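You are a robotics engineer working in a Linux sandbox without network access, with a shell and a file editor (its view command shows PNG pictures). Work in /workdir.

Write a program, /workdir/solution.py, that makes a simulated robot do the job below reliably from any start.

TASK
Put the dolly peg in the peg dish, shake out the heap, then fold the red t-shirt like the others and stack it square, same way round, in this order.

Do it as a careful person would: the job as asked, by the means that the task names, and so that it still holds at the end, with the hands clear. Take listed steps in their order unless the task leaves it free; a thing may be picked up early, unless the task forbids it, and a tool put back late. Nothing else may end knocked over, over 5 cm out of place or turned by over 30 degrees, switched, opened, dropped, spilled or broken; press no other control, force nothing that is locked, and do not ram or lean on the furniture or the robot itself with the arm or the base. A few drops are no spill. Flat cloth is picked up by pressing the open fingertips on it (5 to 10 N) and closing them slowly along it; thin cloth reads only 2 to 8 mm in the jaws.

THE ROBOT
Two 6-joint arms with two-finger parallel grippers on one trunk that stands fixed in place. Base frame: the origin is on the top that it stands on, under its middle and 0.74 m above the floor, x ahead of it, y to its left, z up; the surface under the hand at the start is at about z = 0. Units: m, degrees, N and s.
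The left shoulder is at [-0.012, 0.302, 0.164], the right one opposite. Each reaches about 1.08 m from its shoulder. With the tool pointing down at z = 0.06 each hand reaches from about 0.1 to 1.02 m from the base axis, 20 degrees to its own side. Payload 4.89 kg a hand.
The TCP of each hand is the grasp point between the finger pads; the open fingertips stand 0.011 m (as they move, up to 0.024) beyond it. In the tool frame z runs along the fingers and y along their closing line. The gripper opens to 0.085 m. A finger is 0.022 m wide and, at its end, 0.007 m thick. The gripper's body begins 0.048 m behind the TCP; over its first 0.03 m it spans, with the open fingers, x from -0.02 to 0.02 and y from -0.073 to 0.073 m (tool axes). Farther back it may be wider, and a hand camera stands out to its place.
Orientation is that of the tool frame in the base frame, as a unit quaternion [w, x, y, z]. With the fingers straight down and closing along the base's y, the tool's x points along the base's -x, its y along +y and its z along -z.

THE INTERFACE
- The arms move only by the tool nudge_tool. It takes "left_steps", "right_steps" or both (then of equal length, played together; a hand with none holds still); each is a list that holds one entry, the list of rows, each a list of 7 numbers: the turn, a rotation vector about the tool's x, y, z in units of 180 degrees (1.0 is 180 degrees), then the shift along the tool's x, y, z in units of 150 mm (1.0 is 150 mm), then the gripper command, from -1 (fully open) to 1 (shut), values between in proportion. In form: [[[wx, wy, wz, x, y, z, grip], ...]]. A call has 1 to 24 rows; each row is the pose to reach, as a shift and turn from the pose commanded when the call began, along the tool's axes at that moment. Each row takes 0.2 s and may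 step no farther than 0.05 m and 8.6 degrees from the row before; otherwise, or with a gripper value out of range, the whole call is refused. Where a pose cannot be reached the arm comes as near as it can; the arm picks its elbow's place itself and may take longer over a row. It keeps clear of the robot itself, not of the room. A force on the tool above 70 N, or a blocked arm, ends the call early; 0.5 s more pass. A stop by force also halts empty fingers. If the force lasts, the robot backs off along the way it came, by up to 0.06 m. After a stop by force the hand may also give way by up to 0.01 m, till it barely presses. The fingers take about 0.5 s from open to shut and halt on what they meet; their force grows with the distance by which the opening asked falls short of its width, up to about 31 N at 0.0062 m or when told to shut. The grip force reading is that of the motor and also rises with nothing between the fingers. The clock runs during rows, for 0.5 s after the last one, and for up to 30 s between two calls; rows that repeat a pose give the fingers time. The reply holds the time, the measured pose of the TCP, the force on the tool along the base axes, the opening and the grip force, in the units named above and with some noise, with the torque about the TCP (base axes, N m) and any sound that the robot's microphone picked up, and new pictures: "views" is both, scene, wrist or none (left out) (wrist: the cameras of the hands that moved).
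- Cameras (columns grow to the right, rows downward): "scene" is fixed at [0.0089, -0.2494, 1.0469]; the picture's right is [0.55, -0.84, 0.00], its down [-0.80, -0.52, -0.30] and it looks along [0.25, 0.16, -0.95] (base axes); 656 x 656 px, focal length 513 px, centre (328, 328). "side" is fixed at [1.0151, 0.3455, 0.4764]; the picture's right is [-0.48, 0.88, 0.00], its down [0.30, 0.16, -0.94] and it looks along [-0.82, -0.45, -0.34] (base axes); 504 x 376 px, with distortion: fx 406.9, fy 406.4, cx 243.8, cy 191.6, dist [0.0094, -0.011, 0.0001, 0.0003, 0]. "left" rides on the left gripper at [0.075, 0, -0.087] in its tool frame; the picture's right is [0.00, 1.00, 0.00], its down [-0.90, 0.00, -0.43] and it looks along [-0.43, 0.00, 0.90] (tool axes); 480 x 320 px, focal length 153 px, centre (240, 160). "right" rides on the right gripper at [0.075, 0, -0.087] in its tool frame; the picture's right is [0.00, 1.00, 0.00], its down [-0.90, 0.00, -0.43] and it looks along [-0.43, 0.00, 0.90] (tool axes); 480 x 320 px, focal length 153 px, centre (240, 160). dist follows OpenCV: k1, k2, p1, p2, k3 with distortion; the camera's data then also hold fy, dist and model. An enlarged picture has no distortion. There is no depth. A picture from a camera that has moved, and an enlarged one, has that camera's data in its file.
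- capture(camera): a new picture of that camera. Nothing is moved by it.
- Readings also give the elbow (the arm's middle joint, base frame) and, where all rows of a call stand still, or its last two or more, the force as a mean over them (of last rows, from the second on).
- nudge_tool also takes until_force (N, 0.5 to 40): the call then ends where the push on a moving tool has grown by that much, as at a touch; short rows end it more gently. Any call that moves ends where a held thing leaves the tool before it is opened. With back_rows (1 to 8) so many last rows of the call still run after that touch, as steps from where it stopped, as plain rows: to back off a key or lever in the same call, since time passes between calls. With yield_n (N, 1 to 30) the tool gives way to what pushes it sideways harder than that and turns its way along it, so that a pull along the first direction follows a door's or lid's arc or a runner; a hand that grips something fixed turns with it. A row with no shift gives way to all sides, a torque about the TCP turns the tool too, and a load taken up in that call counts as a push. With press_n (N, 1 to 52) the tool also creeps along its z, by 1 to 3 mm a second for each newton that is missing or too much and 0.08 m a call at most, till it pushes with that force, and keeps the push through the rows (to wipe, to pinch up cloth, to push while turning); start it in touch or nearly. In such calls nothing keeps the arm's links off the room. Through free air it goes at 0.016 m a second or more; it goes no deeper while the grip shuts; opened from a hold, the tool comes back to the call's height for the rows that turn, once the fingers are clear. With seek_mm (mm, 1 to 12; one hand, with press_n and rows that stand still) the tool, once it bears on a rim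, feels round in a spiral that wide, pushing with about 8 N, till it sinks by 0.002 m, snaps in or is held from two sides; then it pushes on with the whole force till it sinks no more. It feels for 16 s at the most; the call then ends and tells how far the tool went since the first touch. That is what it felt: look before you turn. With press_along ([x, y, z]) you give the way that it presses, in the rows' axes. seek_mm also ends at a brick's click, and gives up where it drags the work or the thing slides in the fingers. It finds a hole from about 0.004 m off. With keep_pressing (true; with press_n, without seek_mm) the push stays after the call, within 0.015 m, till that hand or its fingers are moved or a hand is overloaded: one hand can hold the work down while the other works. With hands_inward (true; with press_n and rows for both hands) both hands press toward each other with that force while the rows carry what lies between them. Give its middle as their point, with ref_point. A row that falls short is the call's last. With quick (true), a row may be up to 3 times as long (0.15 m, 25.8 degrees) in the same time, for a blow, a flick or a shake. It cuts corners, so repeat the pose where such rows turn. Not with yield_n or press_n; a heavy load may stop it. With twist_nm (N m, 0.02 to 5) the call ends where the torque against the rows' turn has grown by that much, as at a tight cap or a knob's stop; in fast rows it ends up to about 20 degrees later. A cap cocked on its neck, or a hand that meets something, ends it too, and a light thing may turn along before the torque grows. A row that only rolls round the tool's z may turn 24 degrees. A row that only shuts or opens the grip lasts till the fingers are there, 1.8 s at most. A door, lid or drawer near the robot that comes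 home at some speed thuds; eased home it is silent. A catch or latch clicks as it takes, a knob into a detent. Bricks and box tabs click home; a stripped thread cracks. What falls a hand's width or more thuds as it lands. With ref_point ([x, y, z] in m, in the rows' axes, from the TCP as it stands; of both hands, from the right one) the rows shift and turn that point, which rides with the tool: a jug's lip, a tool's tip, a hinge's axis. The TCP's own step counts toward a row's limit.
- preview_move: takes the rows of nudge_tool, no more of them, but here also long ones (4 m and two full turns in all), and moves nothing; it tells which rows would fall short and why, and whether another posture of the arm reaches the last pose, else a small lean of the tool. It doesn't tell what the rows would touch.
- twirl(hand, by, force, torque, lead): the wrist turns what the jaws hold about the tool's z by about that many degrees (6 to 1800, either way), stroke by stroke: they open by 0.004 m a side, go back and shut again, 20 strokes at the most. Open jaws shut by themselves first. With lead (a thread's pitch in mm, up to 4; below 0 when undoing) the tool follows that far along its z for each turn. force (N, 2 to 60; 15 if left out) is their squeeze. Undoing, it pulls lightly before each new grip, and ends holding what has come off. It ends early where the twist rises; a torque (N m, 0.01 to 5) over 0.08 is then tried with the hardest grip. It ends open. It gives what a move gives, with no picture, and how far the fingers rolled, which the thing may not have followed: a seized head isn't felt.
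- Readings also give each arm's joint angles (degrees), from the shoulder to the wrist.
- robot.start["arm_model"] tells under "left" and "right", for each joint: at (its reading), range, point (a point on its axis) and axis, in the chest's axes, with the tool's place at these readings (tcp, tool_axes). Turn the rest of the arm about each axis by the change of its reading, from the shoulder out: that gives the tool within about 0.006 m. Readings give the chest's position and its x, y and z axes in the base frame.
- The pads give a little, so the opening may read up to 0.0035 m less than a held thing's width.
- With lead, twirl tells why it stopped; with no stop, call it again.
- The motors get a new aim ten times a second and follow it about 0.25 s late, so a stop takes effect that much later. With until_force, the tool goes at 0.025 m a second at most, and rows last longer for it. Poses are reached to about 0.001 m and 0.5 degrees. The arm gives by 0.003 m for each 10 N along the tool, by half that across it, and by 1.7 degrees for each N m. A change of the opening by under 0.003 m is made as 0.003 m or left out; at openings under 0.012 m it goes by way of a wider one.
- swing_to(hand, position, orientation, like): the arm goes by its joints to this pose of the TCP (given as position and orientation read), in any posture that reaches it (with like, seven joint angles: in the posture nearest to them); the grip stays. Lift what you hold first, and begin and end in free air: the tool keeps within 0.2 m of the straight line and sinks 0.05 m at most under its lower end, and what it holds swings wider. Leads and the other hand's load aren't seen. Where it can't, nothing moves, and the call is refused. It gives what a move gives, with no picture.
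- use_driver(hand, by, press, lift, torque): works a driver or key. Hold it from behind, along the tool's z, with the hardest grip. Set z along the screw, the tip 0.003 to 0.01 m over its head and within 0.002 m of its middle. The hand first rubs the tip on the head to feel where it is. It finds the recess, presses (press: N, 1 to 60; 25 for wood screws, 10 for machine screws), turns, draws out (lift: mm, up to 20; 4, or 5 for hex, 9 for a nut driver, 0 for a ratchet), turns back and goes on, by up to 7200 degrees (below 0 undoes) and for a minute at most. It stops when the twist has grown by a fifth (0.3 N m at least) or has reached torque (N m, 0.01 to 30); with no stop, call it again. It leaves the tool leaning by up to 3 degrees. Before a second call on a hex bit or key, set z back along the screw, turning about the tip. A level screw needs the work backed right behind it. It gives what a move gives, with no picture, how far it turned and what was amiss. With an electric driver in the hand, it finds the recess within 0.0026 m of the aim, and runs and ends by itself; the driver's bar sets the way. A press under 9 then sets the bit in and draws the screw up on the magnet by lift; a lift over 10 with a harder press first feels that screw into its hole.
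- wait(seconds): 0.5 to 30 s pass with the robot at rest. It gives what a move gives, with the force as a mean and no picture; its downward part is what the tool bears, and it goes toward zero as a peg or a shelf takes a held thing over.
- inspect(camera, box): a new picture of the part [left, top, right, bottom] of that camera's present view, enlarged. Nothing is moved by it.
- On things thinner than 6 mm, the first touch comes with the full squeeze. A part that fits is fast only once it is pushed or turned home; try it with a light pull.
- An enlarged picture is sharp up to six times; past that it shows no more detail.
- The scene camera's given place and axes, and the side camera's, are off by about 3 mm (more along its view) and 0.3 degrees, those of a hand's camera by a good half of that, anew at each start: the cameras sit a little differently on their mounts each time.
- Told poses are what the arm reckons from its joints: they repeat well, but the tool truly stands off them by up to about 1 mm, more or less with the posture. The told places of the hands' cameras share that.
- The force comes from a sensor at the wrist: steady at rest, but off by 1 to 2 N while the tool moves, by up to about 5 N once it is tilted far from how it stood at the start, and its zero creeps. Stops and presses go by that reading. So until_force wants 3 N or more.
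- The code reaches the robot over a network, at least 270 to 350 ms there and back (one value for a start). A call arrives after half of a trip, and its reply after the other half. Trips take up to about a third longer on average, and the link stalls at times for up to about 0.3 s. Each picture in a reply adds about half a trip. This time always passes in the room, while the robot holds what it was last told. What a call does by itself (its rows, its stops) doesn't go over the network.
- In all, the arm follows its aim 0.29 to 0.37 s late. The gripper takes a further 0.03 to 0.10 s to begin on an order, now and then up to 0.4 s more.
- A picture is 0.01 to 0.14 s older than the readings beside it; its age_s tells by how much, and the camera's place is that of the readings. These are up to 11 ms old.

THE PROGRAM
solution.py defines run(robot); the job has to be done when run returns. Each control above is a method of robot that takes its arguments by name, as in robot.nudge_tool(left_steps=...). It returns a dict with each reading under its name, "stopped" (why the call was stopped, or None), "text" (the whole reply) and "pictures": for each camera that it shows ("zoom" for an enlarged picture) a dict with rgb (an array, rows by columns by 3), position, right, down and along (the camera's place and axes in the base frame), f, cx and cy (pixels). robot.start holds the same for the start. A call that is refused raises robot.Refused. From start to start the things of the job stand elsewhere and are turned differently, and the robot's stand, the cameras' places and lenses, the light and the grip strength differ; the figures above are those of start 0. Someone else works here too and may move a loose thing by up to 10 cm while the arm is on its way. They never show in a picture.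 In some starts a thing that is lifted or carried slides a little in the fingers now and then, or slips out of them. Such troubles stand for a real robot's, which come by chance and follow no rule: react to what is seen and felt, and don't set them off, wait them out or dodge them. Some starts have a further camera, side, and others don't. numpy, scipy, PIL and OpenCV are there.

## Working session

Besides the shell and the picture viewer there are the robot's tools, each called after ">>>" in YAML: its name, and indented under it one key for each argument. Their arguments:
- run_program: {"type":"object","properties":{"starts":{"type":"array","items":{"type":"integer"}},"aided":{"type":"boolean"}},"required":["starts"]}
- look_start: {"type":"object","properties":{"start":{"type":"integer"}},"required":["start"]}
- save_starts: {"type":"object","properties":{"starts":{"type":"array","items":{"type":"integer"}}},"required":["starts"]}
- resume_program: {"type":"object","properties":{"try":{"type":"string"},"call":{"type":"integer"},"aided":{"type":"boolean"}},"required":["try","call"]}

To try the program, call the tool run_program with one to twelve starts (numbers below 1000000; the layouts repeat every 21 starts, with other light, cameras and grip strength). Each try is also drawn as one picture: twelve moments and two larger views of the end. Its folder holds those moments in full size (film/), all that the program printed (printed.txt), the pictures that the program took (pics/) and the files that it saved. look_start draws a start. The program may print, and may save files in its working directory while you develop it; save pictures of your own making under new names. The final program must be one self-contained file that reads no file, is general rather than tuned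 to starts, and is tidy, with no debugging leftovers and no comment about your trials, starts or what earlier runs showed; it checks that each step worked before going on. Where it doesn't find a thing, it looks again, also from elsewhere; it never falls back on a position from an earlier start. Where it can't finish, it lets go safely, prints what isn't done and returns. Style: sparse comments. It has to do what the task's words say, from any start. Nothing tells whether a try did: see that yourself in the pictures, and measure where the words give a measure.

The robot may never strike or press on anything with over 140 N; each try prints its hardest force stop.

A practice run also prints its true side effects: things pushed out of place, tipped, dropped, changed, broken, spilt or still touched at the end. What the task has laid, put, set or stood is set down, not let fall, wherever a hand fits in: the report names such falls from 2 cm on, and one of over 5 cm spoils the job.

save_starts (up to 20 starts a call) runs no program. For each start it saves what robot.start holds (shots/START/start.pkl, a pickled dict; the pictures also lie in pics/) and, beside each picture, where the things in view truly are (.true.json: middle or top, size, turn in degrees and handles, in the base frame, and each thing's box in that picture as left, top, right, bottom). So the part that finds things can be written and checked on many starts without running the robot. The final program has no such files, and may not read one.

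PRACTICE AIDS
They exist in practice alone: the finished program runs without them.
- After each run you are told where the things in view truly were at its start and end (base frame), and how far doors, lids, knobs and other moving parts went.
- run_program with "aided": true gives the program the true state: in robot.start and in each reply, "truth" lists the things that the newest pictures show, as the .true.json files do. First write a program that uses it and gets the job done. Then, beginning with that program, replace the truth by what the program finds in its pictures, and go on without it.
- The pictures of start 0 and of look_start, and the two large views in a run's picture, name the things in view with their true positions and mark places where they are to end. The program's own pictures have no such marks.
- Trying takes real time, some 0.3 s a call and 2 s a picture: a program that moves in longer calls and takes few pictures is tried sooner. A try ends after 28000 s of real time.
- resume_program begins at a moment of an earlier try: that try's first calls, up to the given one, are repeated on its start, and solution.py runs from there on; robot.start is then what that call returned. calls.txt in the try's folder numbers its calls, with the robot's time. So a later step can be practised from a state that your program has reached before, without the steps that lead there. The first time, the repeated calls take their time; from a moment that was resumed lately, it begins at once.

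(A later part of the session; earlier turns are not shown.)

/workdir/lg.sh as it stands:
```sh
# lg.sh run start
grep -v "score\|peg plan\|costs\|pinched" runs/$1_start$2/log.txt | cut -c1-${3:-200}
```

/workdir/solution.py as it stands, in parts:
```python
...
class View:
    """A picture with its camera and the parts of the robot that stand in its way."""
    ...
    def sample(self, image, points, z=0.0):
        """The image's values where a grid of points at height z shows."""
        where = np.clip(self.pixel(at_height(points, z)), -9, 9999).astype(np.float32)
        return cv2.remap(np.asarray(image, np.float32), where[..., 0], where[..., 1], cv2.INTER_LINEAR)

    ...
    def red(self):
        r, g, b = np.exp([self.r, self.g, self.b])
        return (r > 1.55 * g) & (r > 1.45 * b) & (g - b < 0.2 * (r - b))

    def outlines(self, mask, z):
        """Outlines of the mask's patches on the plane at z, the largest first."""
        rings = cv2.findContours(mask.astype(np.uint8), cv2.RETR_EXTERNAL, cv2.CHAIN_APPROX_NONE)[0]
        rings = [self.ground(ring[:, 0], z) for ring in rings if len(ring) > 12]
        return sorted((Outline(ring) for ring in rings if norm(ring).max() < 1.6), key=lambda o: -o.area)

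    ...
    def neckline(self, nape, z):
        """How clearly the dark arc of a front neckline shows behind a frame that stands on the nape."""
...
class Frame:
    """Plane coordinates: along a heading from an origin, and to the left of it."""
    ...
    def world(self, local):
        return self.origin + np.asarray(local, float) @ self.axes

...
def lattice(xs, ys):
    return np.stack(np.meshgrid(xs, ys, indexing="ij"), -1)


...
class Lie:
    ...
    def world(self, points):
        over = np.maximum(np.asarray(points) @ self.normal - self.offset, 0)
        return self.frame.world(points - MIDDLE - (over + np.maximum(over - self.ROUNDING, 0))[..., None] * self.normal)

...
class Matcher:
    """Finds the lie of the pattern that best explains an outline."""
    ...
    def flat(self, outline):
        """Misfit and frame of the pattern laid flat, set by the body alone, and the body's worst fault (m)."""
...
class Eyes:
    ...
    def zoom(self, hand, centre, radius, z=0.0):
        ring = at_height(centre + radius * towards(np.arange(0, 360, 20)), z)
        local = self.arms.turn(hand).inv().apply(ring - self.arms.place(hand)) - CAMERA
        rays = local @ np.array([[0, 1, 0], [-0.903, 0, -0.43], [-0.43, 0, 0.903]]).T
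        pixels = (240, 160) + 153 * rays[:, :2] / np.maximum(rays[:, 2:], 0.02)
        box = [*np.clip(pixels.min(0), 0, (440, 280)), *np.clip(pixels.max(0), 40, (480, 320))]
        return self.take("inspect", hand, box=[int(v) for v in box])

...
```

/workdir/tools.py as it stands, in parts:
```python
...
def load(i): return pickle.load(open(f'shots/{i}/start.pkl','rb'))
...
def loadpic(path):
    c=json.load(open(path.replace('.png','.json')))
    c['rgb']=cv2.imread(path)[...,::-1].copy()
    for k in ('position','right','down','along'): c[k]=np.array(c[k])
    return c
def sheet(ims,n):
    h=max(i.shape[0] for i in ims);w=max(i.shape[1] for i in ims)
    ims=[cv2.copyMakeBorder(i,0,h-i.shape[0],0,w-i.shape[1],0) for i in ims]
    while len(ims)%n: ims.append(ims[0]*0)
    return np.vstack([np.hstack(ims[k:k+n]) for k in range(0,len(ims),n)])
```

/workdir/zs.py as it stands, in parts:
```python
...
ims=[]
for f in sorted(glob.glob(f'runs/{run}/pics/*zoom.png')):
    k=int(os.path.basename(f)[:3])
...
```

View /workdir/v/a.jpg

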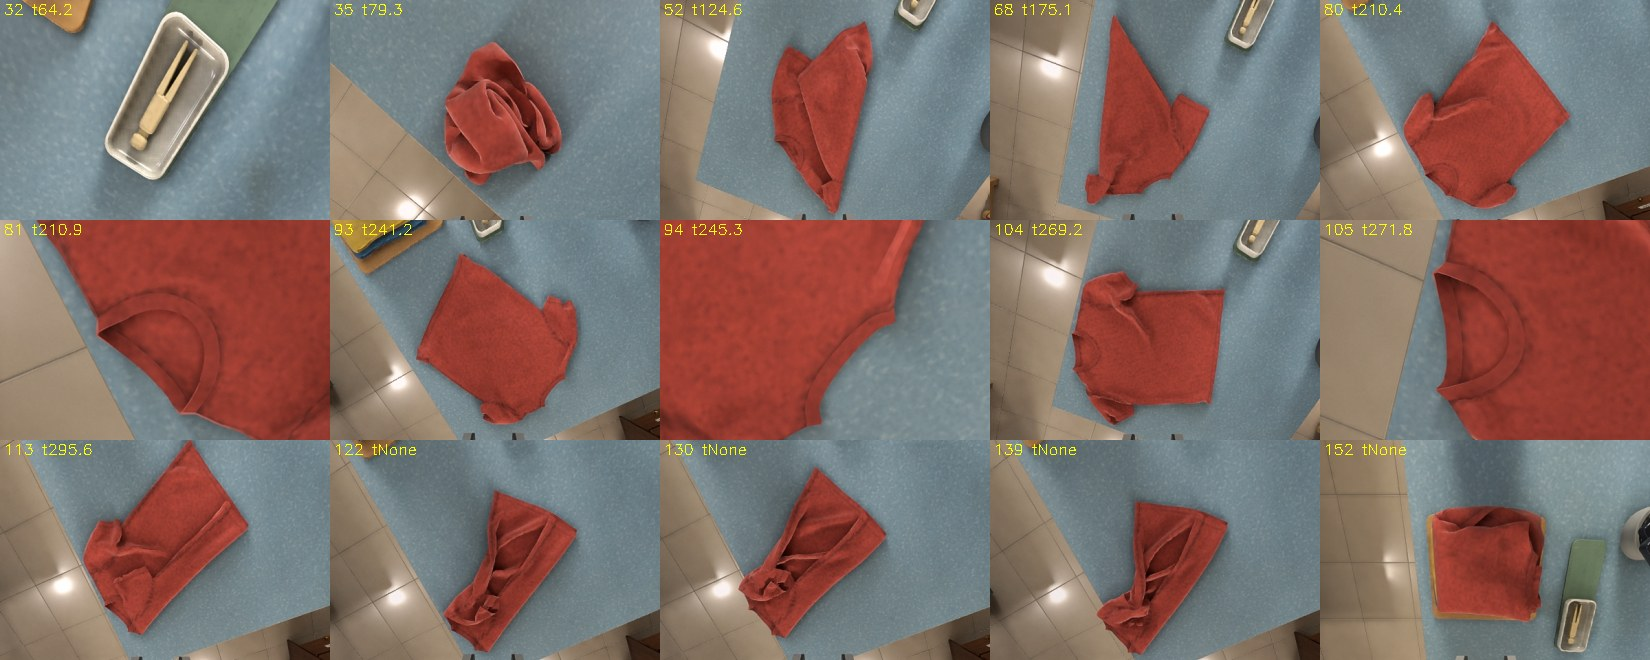

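```bash
cd /workdir && cat tools.py | head -70; for s in 0 1 14 20; do echo "== $s"; sh lg.sh 014 $s 130 | grep -v "^lay\|^trail" | head -70; done
```

```text
import pickle,json,numpy as np,cv2
def load(i): return pickle.load(open(f'shots/{i}/start.pkl','rb'))
def truth(i):
    T={}
    for c in ['scene','left','right','side']:
        try: t=json.load(open(f'shots/{i}/pics/000_{c}.true.json'))
        except: continue
        for x in t['things']: T.setdefault(x['name']+('T' if 'top' in x else ''),x)
    return T
def proj(c,P):
    d=np.asarray(P,float)-np.asarray(c['position'])
    z=d@np.asarray(c['along'])
    return np.stack([c['cx']+c['f']*(d@np.asarray(c['right']))/z,c['cy']+c.get('fy',c['f'])*(d@np.asarray(c['down']))/z],-1)
def ortho(c,x0=-0.3,x1=1.0,y0=-0.8,y1=0.9,res=0.003,z=0,grid=True):
    xs=np.arange(x1,x0,-res);ys=np.arange(y1,y0,-res)
    X,Y=np.meshgrid(xs,ys,indexing='ij')
    uv=proj(c,np.stack([X,Y,X*0+z],-1)).astype(np.float32)
    im=cv2.remap(np.ascontiguousarray(c['rgb'][...,::-1]),uv[...,0]-.5,uv[...,1]-.5,cv2.INTER_LINEAR)
    if grid:
        for x in np.arange(np.ceil(x0*10)/10,x1,.1):
            for y in np.arange(np.ceil(y0*10)/10,y1,.1):
                cv2.circle(im,(int((y1-y)/res),int((x1-x)/res)),1 if abs(x)>.01 and abs(y)>.01 else 2,(255,255,255),-1)
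    return im
def loadpic(path):
    c=json.load(open(path.replace('.png','.json')))
    c['rgb']=cv2.imread(path)[...,::-1].copy()
    for k in ('position','right','down','along'): c[k]=np.array(c[k])
    return c
def sheet(ims,n):
    h=max(i.shape[0] for i in ims);w=max(i.shape[1] for i in ims)
    ims=[cv2.copyMakeBorder(i,0,h-i.shape[0],0,w-i.shape[1],0) for i in ims]
    while len(ims)%n: ims.append(ims[0]*0)
    return np.vstack([np.hstack(ims[k:k+n]) for k in range(0,len(ims),n)])
== 0
   pile [0.114 0.194] 173 [0.216 0.178 0.915 0.012 0.166]
   peg grasp [  0.321   0.231   0.009 -53.      0.      0.      0.034] 0.016
   peg down [  0.314   0.092   0.012 -90.      0.      0.      0.   ] 0.016
handedness [176.  46. 308. 192. 122.  28. 151.  86.]
see 57 [ 0.312 -0.462  7.818  0.208  0.189] 0.029 [(0.2, 0.103)]
   fit 1.55 flat 3.88 fault 0.213 [  0.29  -0.54 349.08 270.08  -0.  ]
see 86 [ 0.461 -0.153 80.897  0.452  0.186] 0.05 [(0.36, 0.045)]
   fit 0.42 flat 1.76 fault 0.098 [  0.39  -0.16 242.93 270.09  -0.  ]
see 119 [ 0.54  -0.175 74.467  0.515  0.198] 0.07 [(0.49, 0.04)]
   fit 0.18 flat 1.01 fault 0.137 [  0.45  -0.16   8.09 153.4    0.01]
ends [5, 1, 58, 24]
   stretched 0.515
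see 154 [  0.47   -0.226 108.155   0.531   0.31 ] 0.095 [(0.67, 0.036)]
   fit 0.06 flat 0.55 fault 0.057 [  0.4   -0.25  55.32 139.93   0.06]
shoulder [15, 11, 19, 39]
see 180 [ 0.453 -0.169 33.001  0.431  0.396] 0.133 [(0.91, 0.031)]
   fit 0.06 flat 0.08 fault 0.013 [  0.44  -0.17 213.65 260.78   0.16]
   neckline 0.070
facing 1 [(63, -1), (77, 1), (101, 1), (80, -1)] 26
see 211 [  0.448  -0.139 125.461   0.431   0.406] 0.133 [(0.9, 0.031)]
   fit 0.06 flat 0.08 fault 0.018 [  0.44  -0.13 127.64  70.66   0.21]
   neckline 0.097
facing 1 [(30, -1), (35, 1), (68, 1), (96, -1)] 26
see 241 [ 0.445 -0.169 32.312  0.432  0.385] 0.134 [(0.92, 0.031)]
   fit 0.04 flat 0.08 fault 0.013 [  0.45  -0.19 211.33  83.86   0.18]
   neckline 0.133
facing 1 [(65, -1), (77, 1), (102, 1), (81, -1)] 26
see 270 [  0.401  -0.157 122.303   0.436   0.383] 0.132 [(0.9, 0.03)]
   fit 0.04 flat 0.09 fault 0.011 [  0.42  -0.13 121.29 269.64   0.16]
   neckline 0.086
hem [25, 13, 21, 11]
see 304 [  0.46   -0.185 122.894   0.439   0.429] 0.137 [(0.94, 0.028)]
   fit 0.04 flat 0.06 fault 0.013 [ 0.45 -0.16 30.76 98.15  0.17]
   neckline 0.124
facing 1 [(26, -1), (109, 1), (142, 1), (178, -1)] 26
see 331 [ 0.451 -0.172 32.938  0.419  0.385] 0.129 [(0.88, 0.036)]
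   fit 0.07 flat 0.11 fault 0.019 [  0.45  -0.19 220.27  92.67   0.15]
   neckline 0.087
facing 1 [(61, -1), (78, 1), (102, 1), (81, -1)] 26
see 361 [  0.424  -0.167 122.213   0.428   0.425] 0.138 [(0.94, 0.026)]
   fit 0.03 flat 0.05 fault 0.008 [  0.43  -0.15 121.69 266.54   0.18]
   neckline 0.143
facing 1 [(27, -1), (35, 1), (68, 1), (102, -1)] 26
see 389 [ 0.441 -0.152 37.819  0.423  0.356] 0.128 [(0.88, 0.036)]
   fit 0.07 flat 0.12 fault 0.020 [  0.44  -0.17 225.57  87.77   0.14]
   neckline 0.163
hem [73, 79, 19, 9]
see 413 [  0.452  -0.151 118.866   0.437   0.429] 0.137 [(0.94, 0.024)]
   fit 0.03 flat 0.06 fault 0.011 [  0.47  -0.16  27.99 261.25   0.17]
   neckline 0.140
facing 1 [(26, -1), (123, 1), (156, 1), (193, -1)] 26
see 438 [ 0.461 -0.161 34.513  0.422  0.378] 0.129 [(0.89, 0.028)]
   fit 0.07 flat 0.11 fault 0.020 [  0.44  -0.16 217.21 288.94   0.18]
   neckline 0.158
facing 1 [(58, -1), (76, 1), (101, 1), (80, -1)] 26
see 466 [  0.434  -0.13  124.567   0.429   0.387] 0.132 [(0.9, 0.031)]
   fit 0.05 flat 0.08 fault 0.011 [  0.41  -0.13 121.75  81.3    0.18]
   neckline 0.138
facing 1 [(28, -1), (35, 1), (68, 1), (105, -1)] 26
see 494 [ 0.437 -0.164 43.661  0.428  0.389] 0.132 [(0.9, 0.028)]
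   fit 0.05 flat 0.09 fault 0.013 [  0.43  -0.17 220.64 287.96   0.19]
   neckline 0.121
hem [67, 73, 19, 9]
see 519 [ 0.451 -0.148 22.899  0.449  0.371] 0.134 [(0.92, 0.024)]
   fit 0.05 flat 0.08 fault 0.009 [ 0.47 -0.15 31.35 83.18  0.18]
   neckline 0.123
facing 1 [(26, -1), (116, 1), (148, 1), (185, -1)] 26
see 543 [  0.437  -0.133 129.262   0.417   0.416] 0.133 [(0.92, 0.033)]
   fit 0.05 flat 0.08 fault 0.023 [  0.44  -0.16 218.39  96.65   0.16]
   neckline 0.145
== 1
   pile [ 0.555 -0.204] 2 [0.218 0.179 0.909 0.002 0.19 ]
   peg grasp [  0.311  -0.332   0.009 -29.      0.      0.      0.034] 0.0161
   peg down [   0.31    -0.206    0.012 -117.       0.       0.       0.   ] 0.0161
handedness [ 17.  21.   7.   4. 106.  87.  88.  80.]
see 61 [  0.358   0.363 172.463   0.213   0.192] 0.03 [(0.2, 0.102)]
   fit 1.45 flat 3.69 fault 0.226 [  0.41   0.43 155.54 269.97  -0.  ]
see 97 [ 0.374  0.159 35.249  0.429  0.21 ] 0.058 [(0.41, 0.046)]
   fit 0.30 flat 1.43 fault 0.131 [ 0.34  0.22 53.6  89.94 -0.  ]
see 128 [ 0.385  0.195 35.452  0.514  0.214] 0.065 [(0.45, 0.031)]
   fit 0.26 flat 1.17 fault 0.084 [  0.46   0.11 159.15 144.86  -0.  ]
ends [123, 138, 13, 5]
   STOP stopped in row 7 (right hand): the force on the tool passed its limit at 70 N (the readings are from after the stop); the 
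   DROPPED [0.0031, 0.0029]
see 143 [ 0.383  0.194 35.588  0.517  0.211] 0.065 [(0.46, 0.031)]
   fit 0.26 flat 1.18 fault 0.087 [  0.46   0.11 160.15 144.29  -0.  ]
see 173 [ 0.401  0.221 46.466  0.518  0.194] 0.059 [(0.42, 0.044)]
   fit 0.34 flat 1.39 fault 0.146 [  0.5    0.17  50.82 269.03  -0.  ]
ends [151, 166, 12, 4]
   stretched 0.515
see 203 [ 0.424  0.211 64.328  0.54   0.304] 0.094 [(0.64, 0.024)]
   fit 0.04 flat 0.53 fault 0.110 [  0.35   0.25 294.71 221.01   0.06]
shoulder [11, 47, 19, 48]
see 230 [ 0.436  0.152 20.732  0.434  0.391] 0.137 [(0.91, 0.031)]
   fit 0.05 flat 0.06 fault 0.010 [ 0.44  0.16 20.27 76.09  0.2 ]
   neckline 0.147
facing 1 [(56, -1), (108, 1), (100, -1), (108, 1)] 26
see 263 [ 0.501  0.215 15.923  0.44   0.423] 0.133 [(0.89, 0.034)]
   fit 0.08 flat 0.09 fault 0.017 [  0.49   0.23 106.92 356.95   0.18]
   neckline 0.116
facing 1 [(113, -1), (140, 1), (132, -1), (53, 1)] 26
see 295 [ 0.444  0.166 21.04   0.432  0.398] 0.137 [(0.92, 0.027)]
   fit 0.04 flat 0.07 fault 0.006 [ 0.45  0.17 20.13 80.01  0.19]
   neckline 0.138
facing 1 [(56, -1), (109, 1), (100, -1), (102, 1)] 26
see 326 [  0.502   0.217 106.205   0.43    0.369] 0.133 [(0.88, 0.033)]
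   fit 0.06 flat 0.09 fault 0.013 [  0.49   0.23 108.77  89.35   0.17]
   neckline 0.056
hem [19, 22, 20, 14]
   stretched 0.28
see 354 [  0.403   0.224 154.118   0.44    0.439] 0.141 [(0.95, 0.03)]
   fit 0.04 flat 0.06 fault 0.010 [  0.42   0.2  242.68  98.3    0.17]
   neckline 0.131
facing 1 [(55, -1), (118, 1), (106, -1), (27, 1)] 26
see 381 [ 0.434  0.167 22.784  0.421  0.415] 0.135 [(0.91, 0.035)]
   fit 0.05 flat 0.07 fault 0.017 [  0.46   0.15  23.55 280.02   0.2 ]
   neckline 0.079
facing 1 [(57, -1), (108, 1), (100, -1), (100, 1)] 26
see 413 [  0.474   0.205 103.286   0.436   0.379] 0.137 [(0.92, 0.028)]
   fit 0.04 flat 0.08 fault 0.005 [  0.48   0.22 102.29 277.37   0.18]
   neckline 0.134
facing 1 [(110, -1), (137, 1), (129, -1), (48, 1)] 26
see 444 [ 0.438  0.168 24.219  0.431  0.407] 0.137 [(0.92, 0.026)]
   fit 0.04 flat 0.07 fault 0.013 [  0.46   0.15  24.48 281.01   0.19]
   neckline 0.058
hem [26, 28, 140, 50]
see 475 [  0.39    0.255 138.946   0.441   0.439] 0.139 [(0.94, 0.032)]
   fit 0.04 flat 0.06 fault 0.010 [  0.4    0.24 227.35 100.27   0.17]
   neckline 0.135
facing 1 [(88, -1), (151, 1), (139, -1), (38, 1)] 26
see 499 [ 0.452  0.148 26.079  0.426  0.424] 0.138 [(0.92, 0.028)]
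   fit 0.04 flat 0.05 fault 0.013 [  0.47   0.14  26.01 278.69   0.21]
   neckline 0.074
facing 1 [(59, -1), (109, 1), (100, -1), (90, 1)] 26
see 531 [  0.49    0.202 115.86    0.473   0.416] 0.143 [(0.96, 0.026)]
   fit 0.03 flat 0.05 fault 0.006 [  0.48   0.22 100.66 296.13   0.2 ]
   neckline 0.133
facing 1 [(112, -1), (139, 1), (131, -1), (52, 1)] 26
see 562 [ 0.444  0.172 20.472  0.429  0.4  ] 0.138 [(0.93, 0.028)]
   fit 0.04 flat 0.06 fault 0.012 [  0.46   0.16  22.51 269.35   0.18]
   neckline 0.071
== 14
   pile [ 0.248 -0.228] 142 [ 0.217  0.18   0.907  0.185 -0.018]
   peg grasp [  0.006  -0.167   0.012  69.     -5.376 -14.004   0.034] 0.016
   peg down [  0.139  -0.053   0.016  46.    -10.42  -10.79    0.   ] 0.016
   peg grasp [ 0.134 -0.058  0.023 45.     0.     0.     0.034] 0.016
   peg down [ 0.136 -0.059  0.024 45.     0.     0.     0.   ] 0.016
handedness [ 16.  86.  21.  87.  44. 116.  60. 162.]
see 80 [  0.499   0.275 117.712   0.212   0.191] 0.029 [(0.2, 0.102)]
   fit 1.48 flat 3.76 fault 0.197 [  0.59   0.27 102.28 269.9   -0.  ]
see 111 [ 0.47   0.217 71.497  0.5    0.206] 0.066 [(0.46, 0.042)]
   fit 0.23 flat 1.15 fault 0.139 [  0.37   0.25 132.14  25.17  -0.  ]
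ends [3, 1, 136, 136]
   stretched 0.515
see 145 [ 0.496  0.186 77.213  0.52   0.294] 0.09 [(0.63, 0.026)]
   fit 0.05 flat 0.60 fault 0.113 [  0.42   0.21  25.96 140.08   0.05]
shoulder [-4, 17, 56, 62]
see 170 [ 0.487  0.158 47.384  0.43   0.412] 0.134 [(0.91, 0.033)]
   fit 0.06 flat 0.07 fault 0.011 [ 0.49  0.17 49.25 75.24  0.21]
   neckline 0.135
facing 1 [(36, -1), (64, 1), (56, -1), (27, 1)] 10
see 198 [  0.537   0.12  144.305   0.414   0.387] 0.129 [(0.86, 0.03)]
   fit 0.07 flat 0.11 fault 0.025 [  0.54   0.1  322.12 262.59   0.15]
   neckline 0.092
facing 1 [(14, -1), (62, 1), (49, -1), (98, 1)] 10
see 226 [ 0.511  0.149 55.245  0.436  0.418] 0.136 [(0.92, 0.024)]
   fit 0.05 flat 0.07 fault 0.010 [ 0.51  0.17 58.73 81.25  0.19]
   neckline 0.129
facing 1 [(39, -1), (67, 1), (59, -1), (19, 1)] 10
see 252 [  0.532   0.13  142.708   0.426   0.344] 0.129 [(0.85, 0.032)]
   fit 0.07 flat 0.12 fault 0.015 [  0.55   0.13 323.83  86.8    0.16]
   neckline 0.084
hem [7, 10, 16, 28]
   stretched 0.28
see 288 [ 0.517  0.175 31.998  0.436  0.405] 0.136 [(0.91, 0.031)]
   fit 0.06 flat 0.07 fault 0.008 [  0.5    0.18 212.26 273.51   0.19]
   neckline 0.116
facing 1 [(48, -1), (96, 1), (83, -1), (12, 1)] 10
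see 311 [ 0.499  0.152 46.708  0.428  0.4  ] 0.136 [(0.91, 0.031)]
   fit 0.05 flat 0.06 fault 0.014 [ 0.5   0.17 45.71 73.59  0.21]
   neckline 0.088
facing 1 [(37, -1), (64, 1), (57, -1), (28, 1)] 10
see 338 [ 0.54   0.112 56.599  0.463  0.428] 0.138 [(0.93, 0.027)]
   fit 0.04 flat 0.05 fault 0.020 [  0.55   0.1  327.78 353.17   0.19]
   neckline 0.110
facing 1 [(15, -1), (62, 1), (50, -1), (89, 1)] 10
see 365 [ 0.508  0.152 58.859  0.423  0.39 ] 0.133 [(0.9, 0.034)]
   fit 0.05 flat 0.08 fault 0.020 [ 0.5   0.17 58.81 87.18  0.18]
   neckline 0.110
hem [7, 12, 15, 9]
see 387 [  0.504   0.169 129.384   0.431   0.431] 0.138 [(0.93, 0.024)]
   fit 0.04 flat 0.06 fault 0.006 [  0.51   0.15 219.25  91.89   0.18]
   neckline 0.117
facing 1 [(44, -1), (92, 1), (79, -1), (11, 1)] 10
see 412 [ 0.491  0.162 41.018  0.418  0.36 ] 0.13 [(0.87, 0.034)]
   fit 0.06 flat 0.10 fault 0.024 [ 0.49  0.18 42.6  85.76  0.17]
   neckline 0.113
facing 1 [(36, -1), (64, 1), (56, -1), (33, 1)] 10
see 440 [  0.529   0.096 140.575   0.425   0.42 ] 0.138 [(0.94, 0.024)]
   fit 0.04 flat 0.07 fault 0.017 [  0.55   0.1  323.61  82.32   0.19]
   neckline 0.124
facing 1 [(14, -1), (62, 1), (50, -1), (110, 1)] 10
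see 467 [ 0.481  0.179 59.18   0.435  0.361] 0.132 [(0.88, 0.026)]
   fit 0.04 flat 0.09 fault 0.014 [  0.51   0.18  54.47 273.97   0.16]
   neckline 0.078
hem [7, 12, 15, 9]
see 490 [ 0.514  0.16  39.427  0.43   0.399] 0.135 [(0.91, 0.025)]
   fit 0.05 flat 0.07 fault 0.008 [  0.51   0.15 219.5   91.32   0.18]
   neckline 0.116
facing 1 [(46, -1), (93, 1), (81, -1), (11, 1)] 10
see 513 [ 0.488  0.161 37.902  0.422  0.387] 0.131 [(0.88, 0.03)]
   fit 0.07 flat 0.10 fault 0.023 [ 0.49  0.18 46.73 92.85  0.15]
== 20
   pile [0.481 0.087] 138 [0.219 0.18  0.912 0.176 0.004]
   peg grasp [ 0.21   0.114  0.009 67.     0.     0.     0.034] 0.0159
   peg down [ 0.341  0.224  0.013 49.     0.     0.     0.   ] 0.0159
handedness [  3. 223.  16. 226.  16. 274.  22. 277.]
see 53 [  0.687   0.633 121.462   0.209   0.19 ] 0.029 [(0.2, 0.103)]
   fit 1.48 flat 3.84 fault 0.214 [  0.76   0.55 203.83  90.19  -0.  ]
see 88 [ 0.471  0.463 73.5    0.391  0.188] 0.058 [(0.41, 0.052)]
   fit 0.28 flat 1.41 fault 0.140 [  0.57   0.47  71.66 270.1   -0.  ]
see 120 [ 0.472  0.581 70.321  0.477  0.188] 0.055 [(0.4, 0.041)]
   fit 0.34 flat 1.54 fault 0.131 [  0.57   0.58  69.58 269.88  -0.  ]
ends [721, 854, 16, 40]
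   stretched 0.512
see 154 [ 0.603  0.448 82.879  0.49   0.298] 0.091 [(0.63, 0.031)]
   fit 0.07 flat 0.58 fault 0.053 [  0.68   0.44 136.62 220.54   0.05]
shoulder [649, 772, 49, 70]
see 181 [  0.643   0.385 155.647   0.422   0.409] 0.129 [(0.88, 0.036)]
   fit 0.09 flat 0.11 fault 0.022 [  0.64   0.36 337.97 279.26   0.18]
   neckline 0.071
facing 1 [(234, -1), (269, 1), (281, -1), (747, 1)] 44
see 219 [  0.272  -0.044 154.806   0.437   0.427] 0.134 [(0.9, 0.043)]
   fit 0.05 flat 0.06 fault 0.020 [  0.28  -0.04  61.   291.13   0.22]
   neckline 0.051
facing 1 [(221, -1), (283, 1), (290, -1), (53, 1)] 44
   DROPPED [0.0, 0.0022]
see 246 [  0.274  -0.035 153.594   0.442   0.421] 0.132 [(0.9, 0.043)]
   fit 0.07 flat 0.08 fault 0.028 [  0.28  -0.02  60.56 352.67   0.18]
   neckline 0.090
facing 1 [(222, -1), (283, 1), (291, -1), (56, 1)] 44
   DROPPED [0.0, 0.0022]
see 275 [  0.274  -0.032 153.1     0.445   0.42 ] 0.132 [(0.89, 0.043)]
   fit 0.07 flat 0.08 fault 0.030 [  0.28  -0.02  59.95 306.93   0.22]
   neckline 0.192
hem [230, 223, 94, 68]
see 313 [  0.569   0.407 157.986   0.43    0.399] 0.132 [(0.9, 0.027)]
   fit 0.05 flat 0.09 fault 0.009 [  0.59   0.42 340.61  92.19   0.15]
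   neckline 0.139
facing 1 [(233, -1), (270, 1), (281, -1), (792, 1)] 44
see 351 [ 0.247 -0.038 55.081  0.425  0.356] 0.128 [(0.85, 0.033)]
   fit 0.08 flat 0.12 fault 0.016 [  0.27  -0.04  51.07 271.88   0.14]
   neckline 0.093
facing 1 [(222, -1), (283, 1), (291, -1), (67, 1)] 44
   DROPPED [0.0, 0.0019]
   STOP stopped in row 8 (left hand): the force on the tool passed its limit at 70 N (the readings are from after the stop); the c
see 378 [ 0.253 -0.034 55.828  0.433  0.356] 0.129 [(0.86, 0.035)]
   fit 0.08 flat 0.12 fault 0.016 [  0.26  -0.02  53.7  283.86   0.18]
   neckline 0.070
facing 1 [(222, -1), (283, 1), (291, -1), (67, 1)] 44
   DROPPED [0.0, 0.0033]
   STOP stopped in row 8 (right hand): the force on the tool passed its limit at 77 N (the readings are from after the stop); the 
see 400 [ 0.249 -0.028 54.315  0.416  0.359] 0.125 [(0.85, 0.04)]
   fit 0.09 flat 0.14 fault 0.022 [  0.27  -0.03  49.01 272.48   0.14]
   neckline 0.134
hem [264, 262, 190, 149]
   DROPPED [0.0, 0.003]
see 425 [ 0.243 -0.034 53.721  0.426  0.358] 0.129 [(0.86, 0.038)]
   fit 0.08 flat 0.12 fault 0.015 [ 0.24 -0.02 56.09 91.85  0.15]
   neckline 0.077
facing 1 [(222, -1), (283, 1), (291, -1), (70, 1)] 44
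   DROPPED [0.0, 0.0033]
see 452 [ 0.245 -0.024 56.4    0.423  0.358] 0.126 [(0.85, 0.041)]
   fit 0.09 flat 0.13 fault 0.018 [  0.27  -0.02  48.62 272.7    0.14]
   neckline 0.103
facing 1 [(222, -1), (284, 1), (291, -1), (73, 1)] 44
   DROPPED [0.0, 0.0033]
see 490 [ 0.242 -0.027 56.409  0.417  0.355] 0.124 [(0.85, 0.047)]
   fit 0.09 flat 0.15 fault 0.024 [  0.26  -0.02  50.43 271.01   0.14]
   neckline 0.130
facing 1 [(222, -1), (283, 1), (291, -1), (76, 1)] 44
   DROPPED [0.0, 0.0033]
see 533 [ 0.248 -0.01  56.919  0.43   0.356] 0.126 [(0.83, 0.051)]
```

```bash
cd /workdir && cat > t10.py <<'E'
import glob,os,pickle,cv2,numpy as np
from tools import *
import solution as S
M=S.Matcher(); D=[]
for r in sorted(glob.glob('runs/014_start*')):
    fs={int(os.path.basename(f)[:3]):f for f in glob.glob(r+'/pics/*zoom.png')}
    for k in sorted(fs):
        if k+1 in fs and k>30:
            v=S.View(loadpic(fs[k])); o=v.outlines(v.red(),0.005)
            if not o or o[0].area<0.1: continue
            mis,fr,fault=M.flat(o[0])
            D.append(dict(run=r,k=k,wide=fs[k],zoom=fs[k+1],frame=(fr.origin,fr.angle),mis=mis,fault=fault))
pickle.dump(D,open('v/neck.pkl','wb')); print(len(D))
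ims=[]
for i,d in enumerate(D):
    v=S.View(loadpic(d['zoom'])); fr=S.Frame(*d['frame'])
    g=fr.world(S.lattice(0.418+np.arange(0.04,-0.085,-0.001),np.arange(0.085,-0.085,-0.001)))
    im=np.dstack([v.sample(v.rgb[...,c],g,0.004) for c in (2,1,0)]).astype(np.uint8)
    sc=v.neckline(S.Frame(fr.world(S.NAPE),fr.angle),0.004)
    cv2.putText(im,f'{i} {sc:.2f}',(3,120),0,.45,(0,255,255),1); ims.append(im)
cv2.imwrite('v/a.jpg',sheet(ims,11),[1,92])
E
time python3 t10.py
```

```text
124
real	0m15.288s
user	0m14.480s
sys	0m0.470s
```

View /workdir/v/a.jpg

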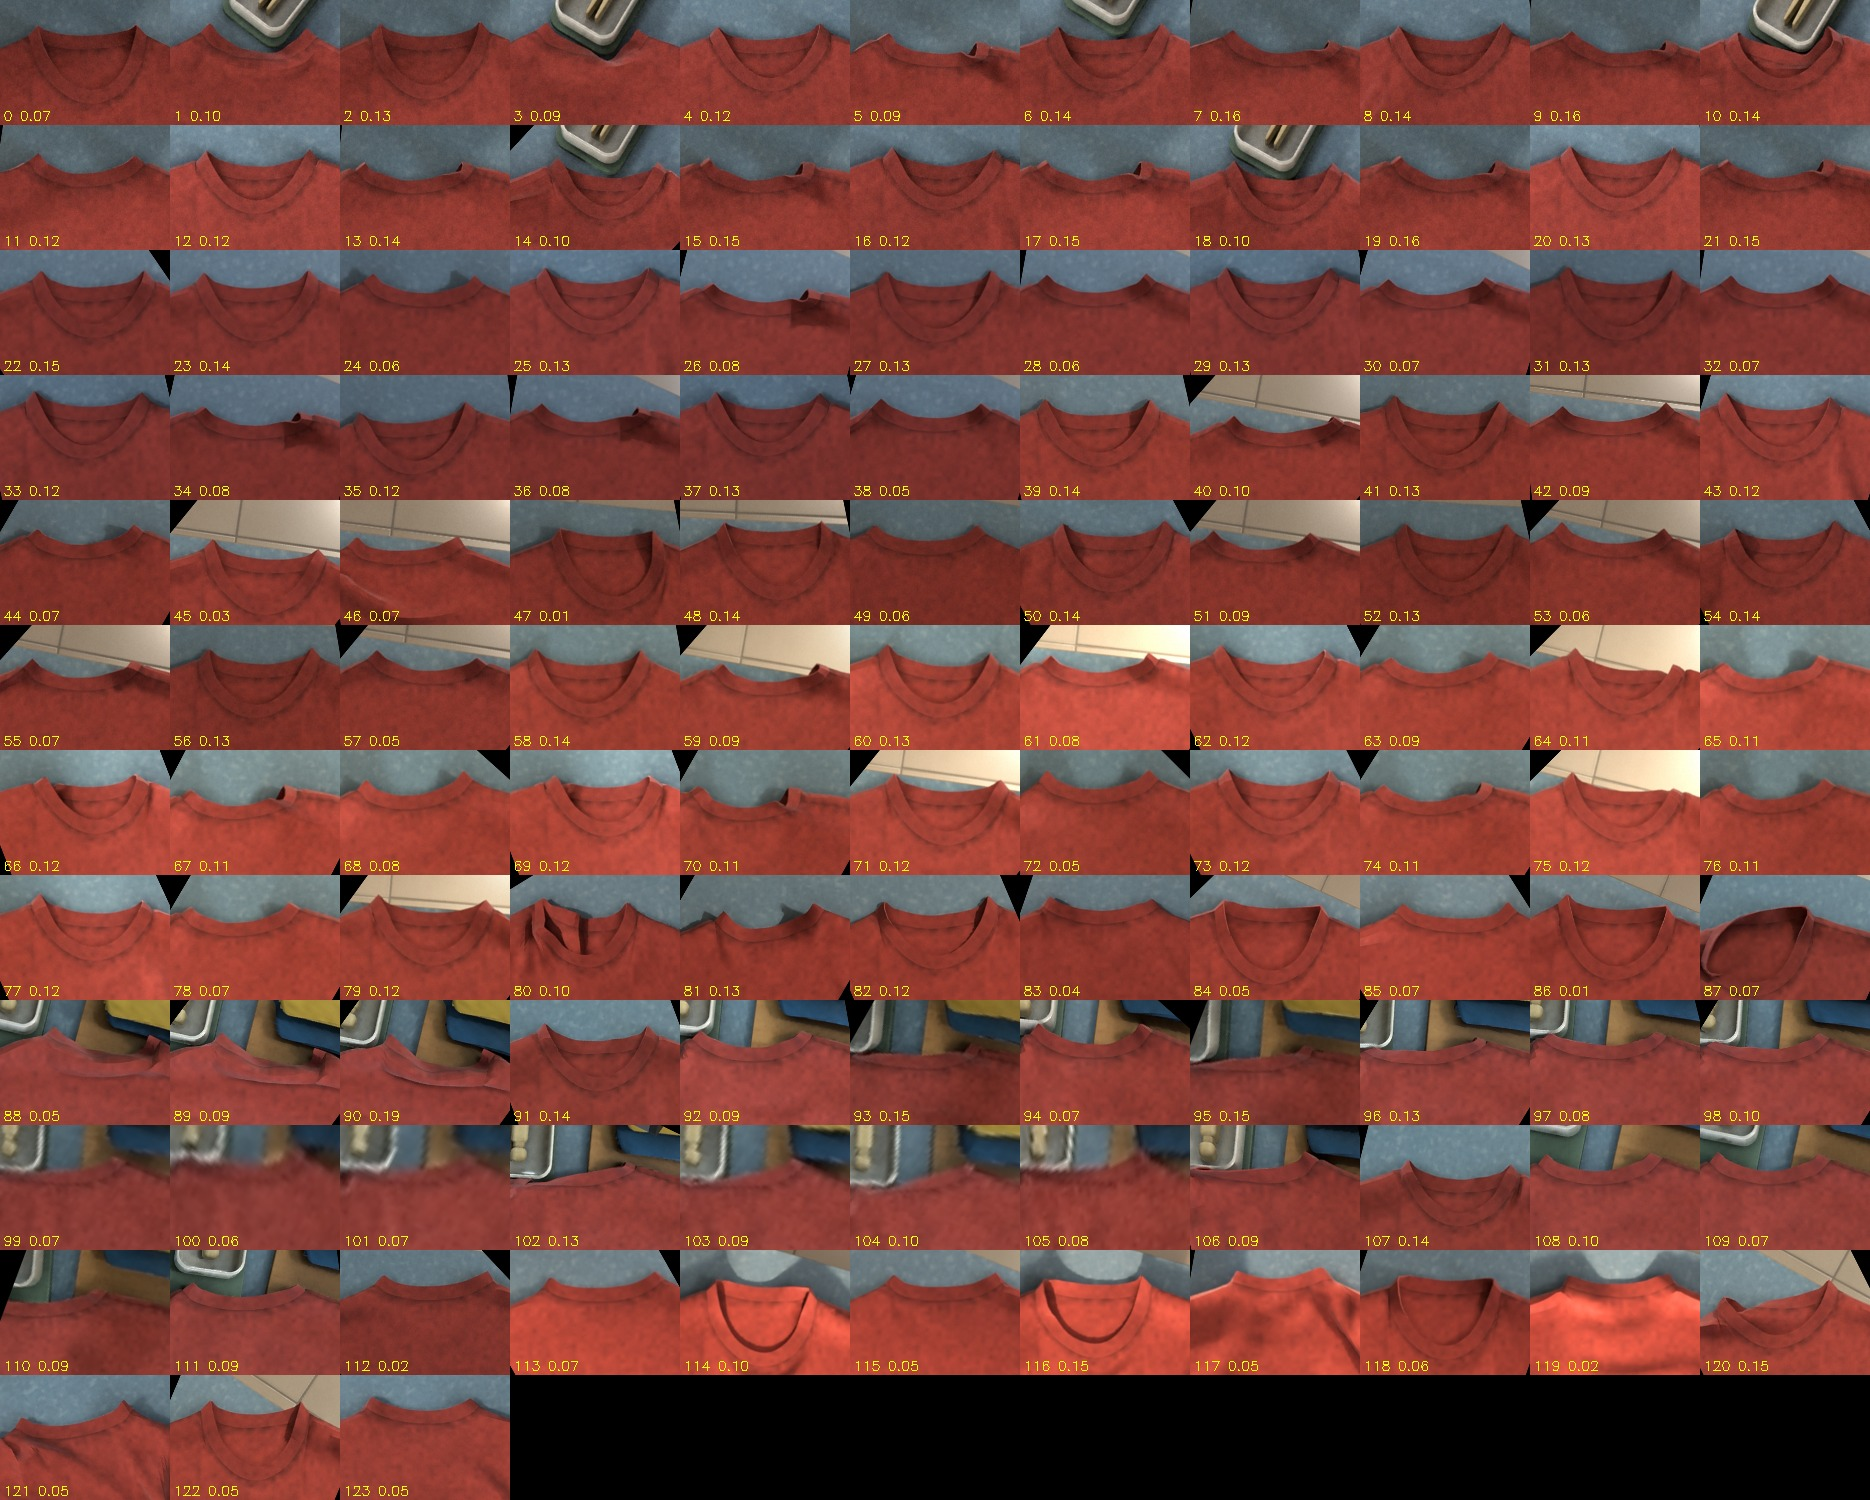

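```bash
cd /workdir && cat > t11.py <<'E'
import pickle,cv2,numpy as np,sys
from tools import *
import solution as S
from scipy import ndimage
D=pickle.load(open('v/neck.pkl','rb'))
ims=[]
for i in [0,4,5,24,47,64,86,88,114,117,120,121]:
    d=D[i]; v=S.View(loadpic(d['zoom'])); fr=S.Frame(*d['frame'])
    g=fr.world(S.lattice(0.418+np.arange(0.03,-0.085,-0.0005),np.arange(0.075,-0.075,-0.0005)))
    im=np.dstack([v.sample(v.rgb[...,c],g,0.004) for c in (2,1,0)]).astype(np.uint8)
    sh=v.sample(v.r,g,0.004); sh=ndimage.gaussian_filter(sh,(1,3))
    ridge=ndimage.grey_closing(sh,(17,1))-sh
    cv2.putText(im,f'{i} {v.rgb.shape} f{v.f:.0f} h{v.position[2]:.2f}',(3,220),0,.45,(0,255,255),1); ims+= [im,cv2.cvtColor(np.uint8(np.clip(ridge*1500,0,255)),8)]
cv2.imwrite('v/a.jpg',sheet(ims,6),[1,92])
E
time python3 t11.py
```

```text
real	0m0.635s
user	0m0.771s
sys	0m0.063s
```

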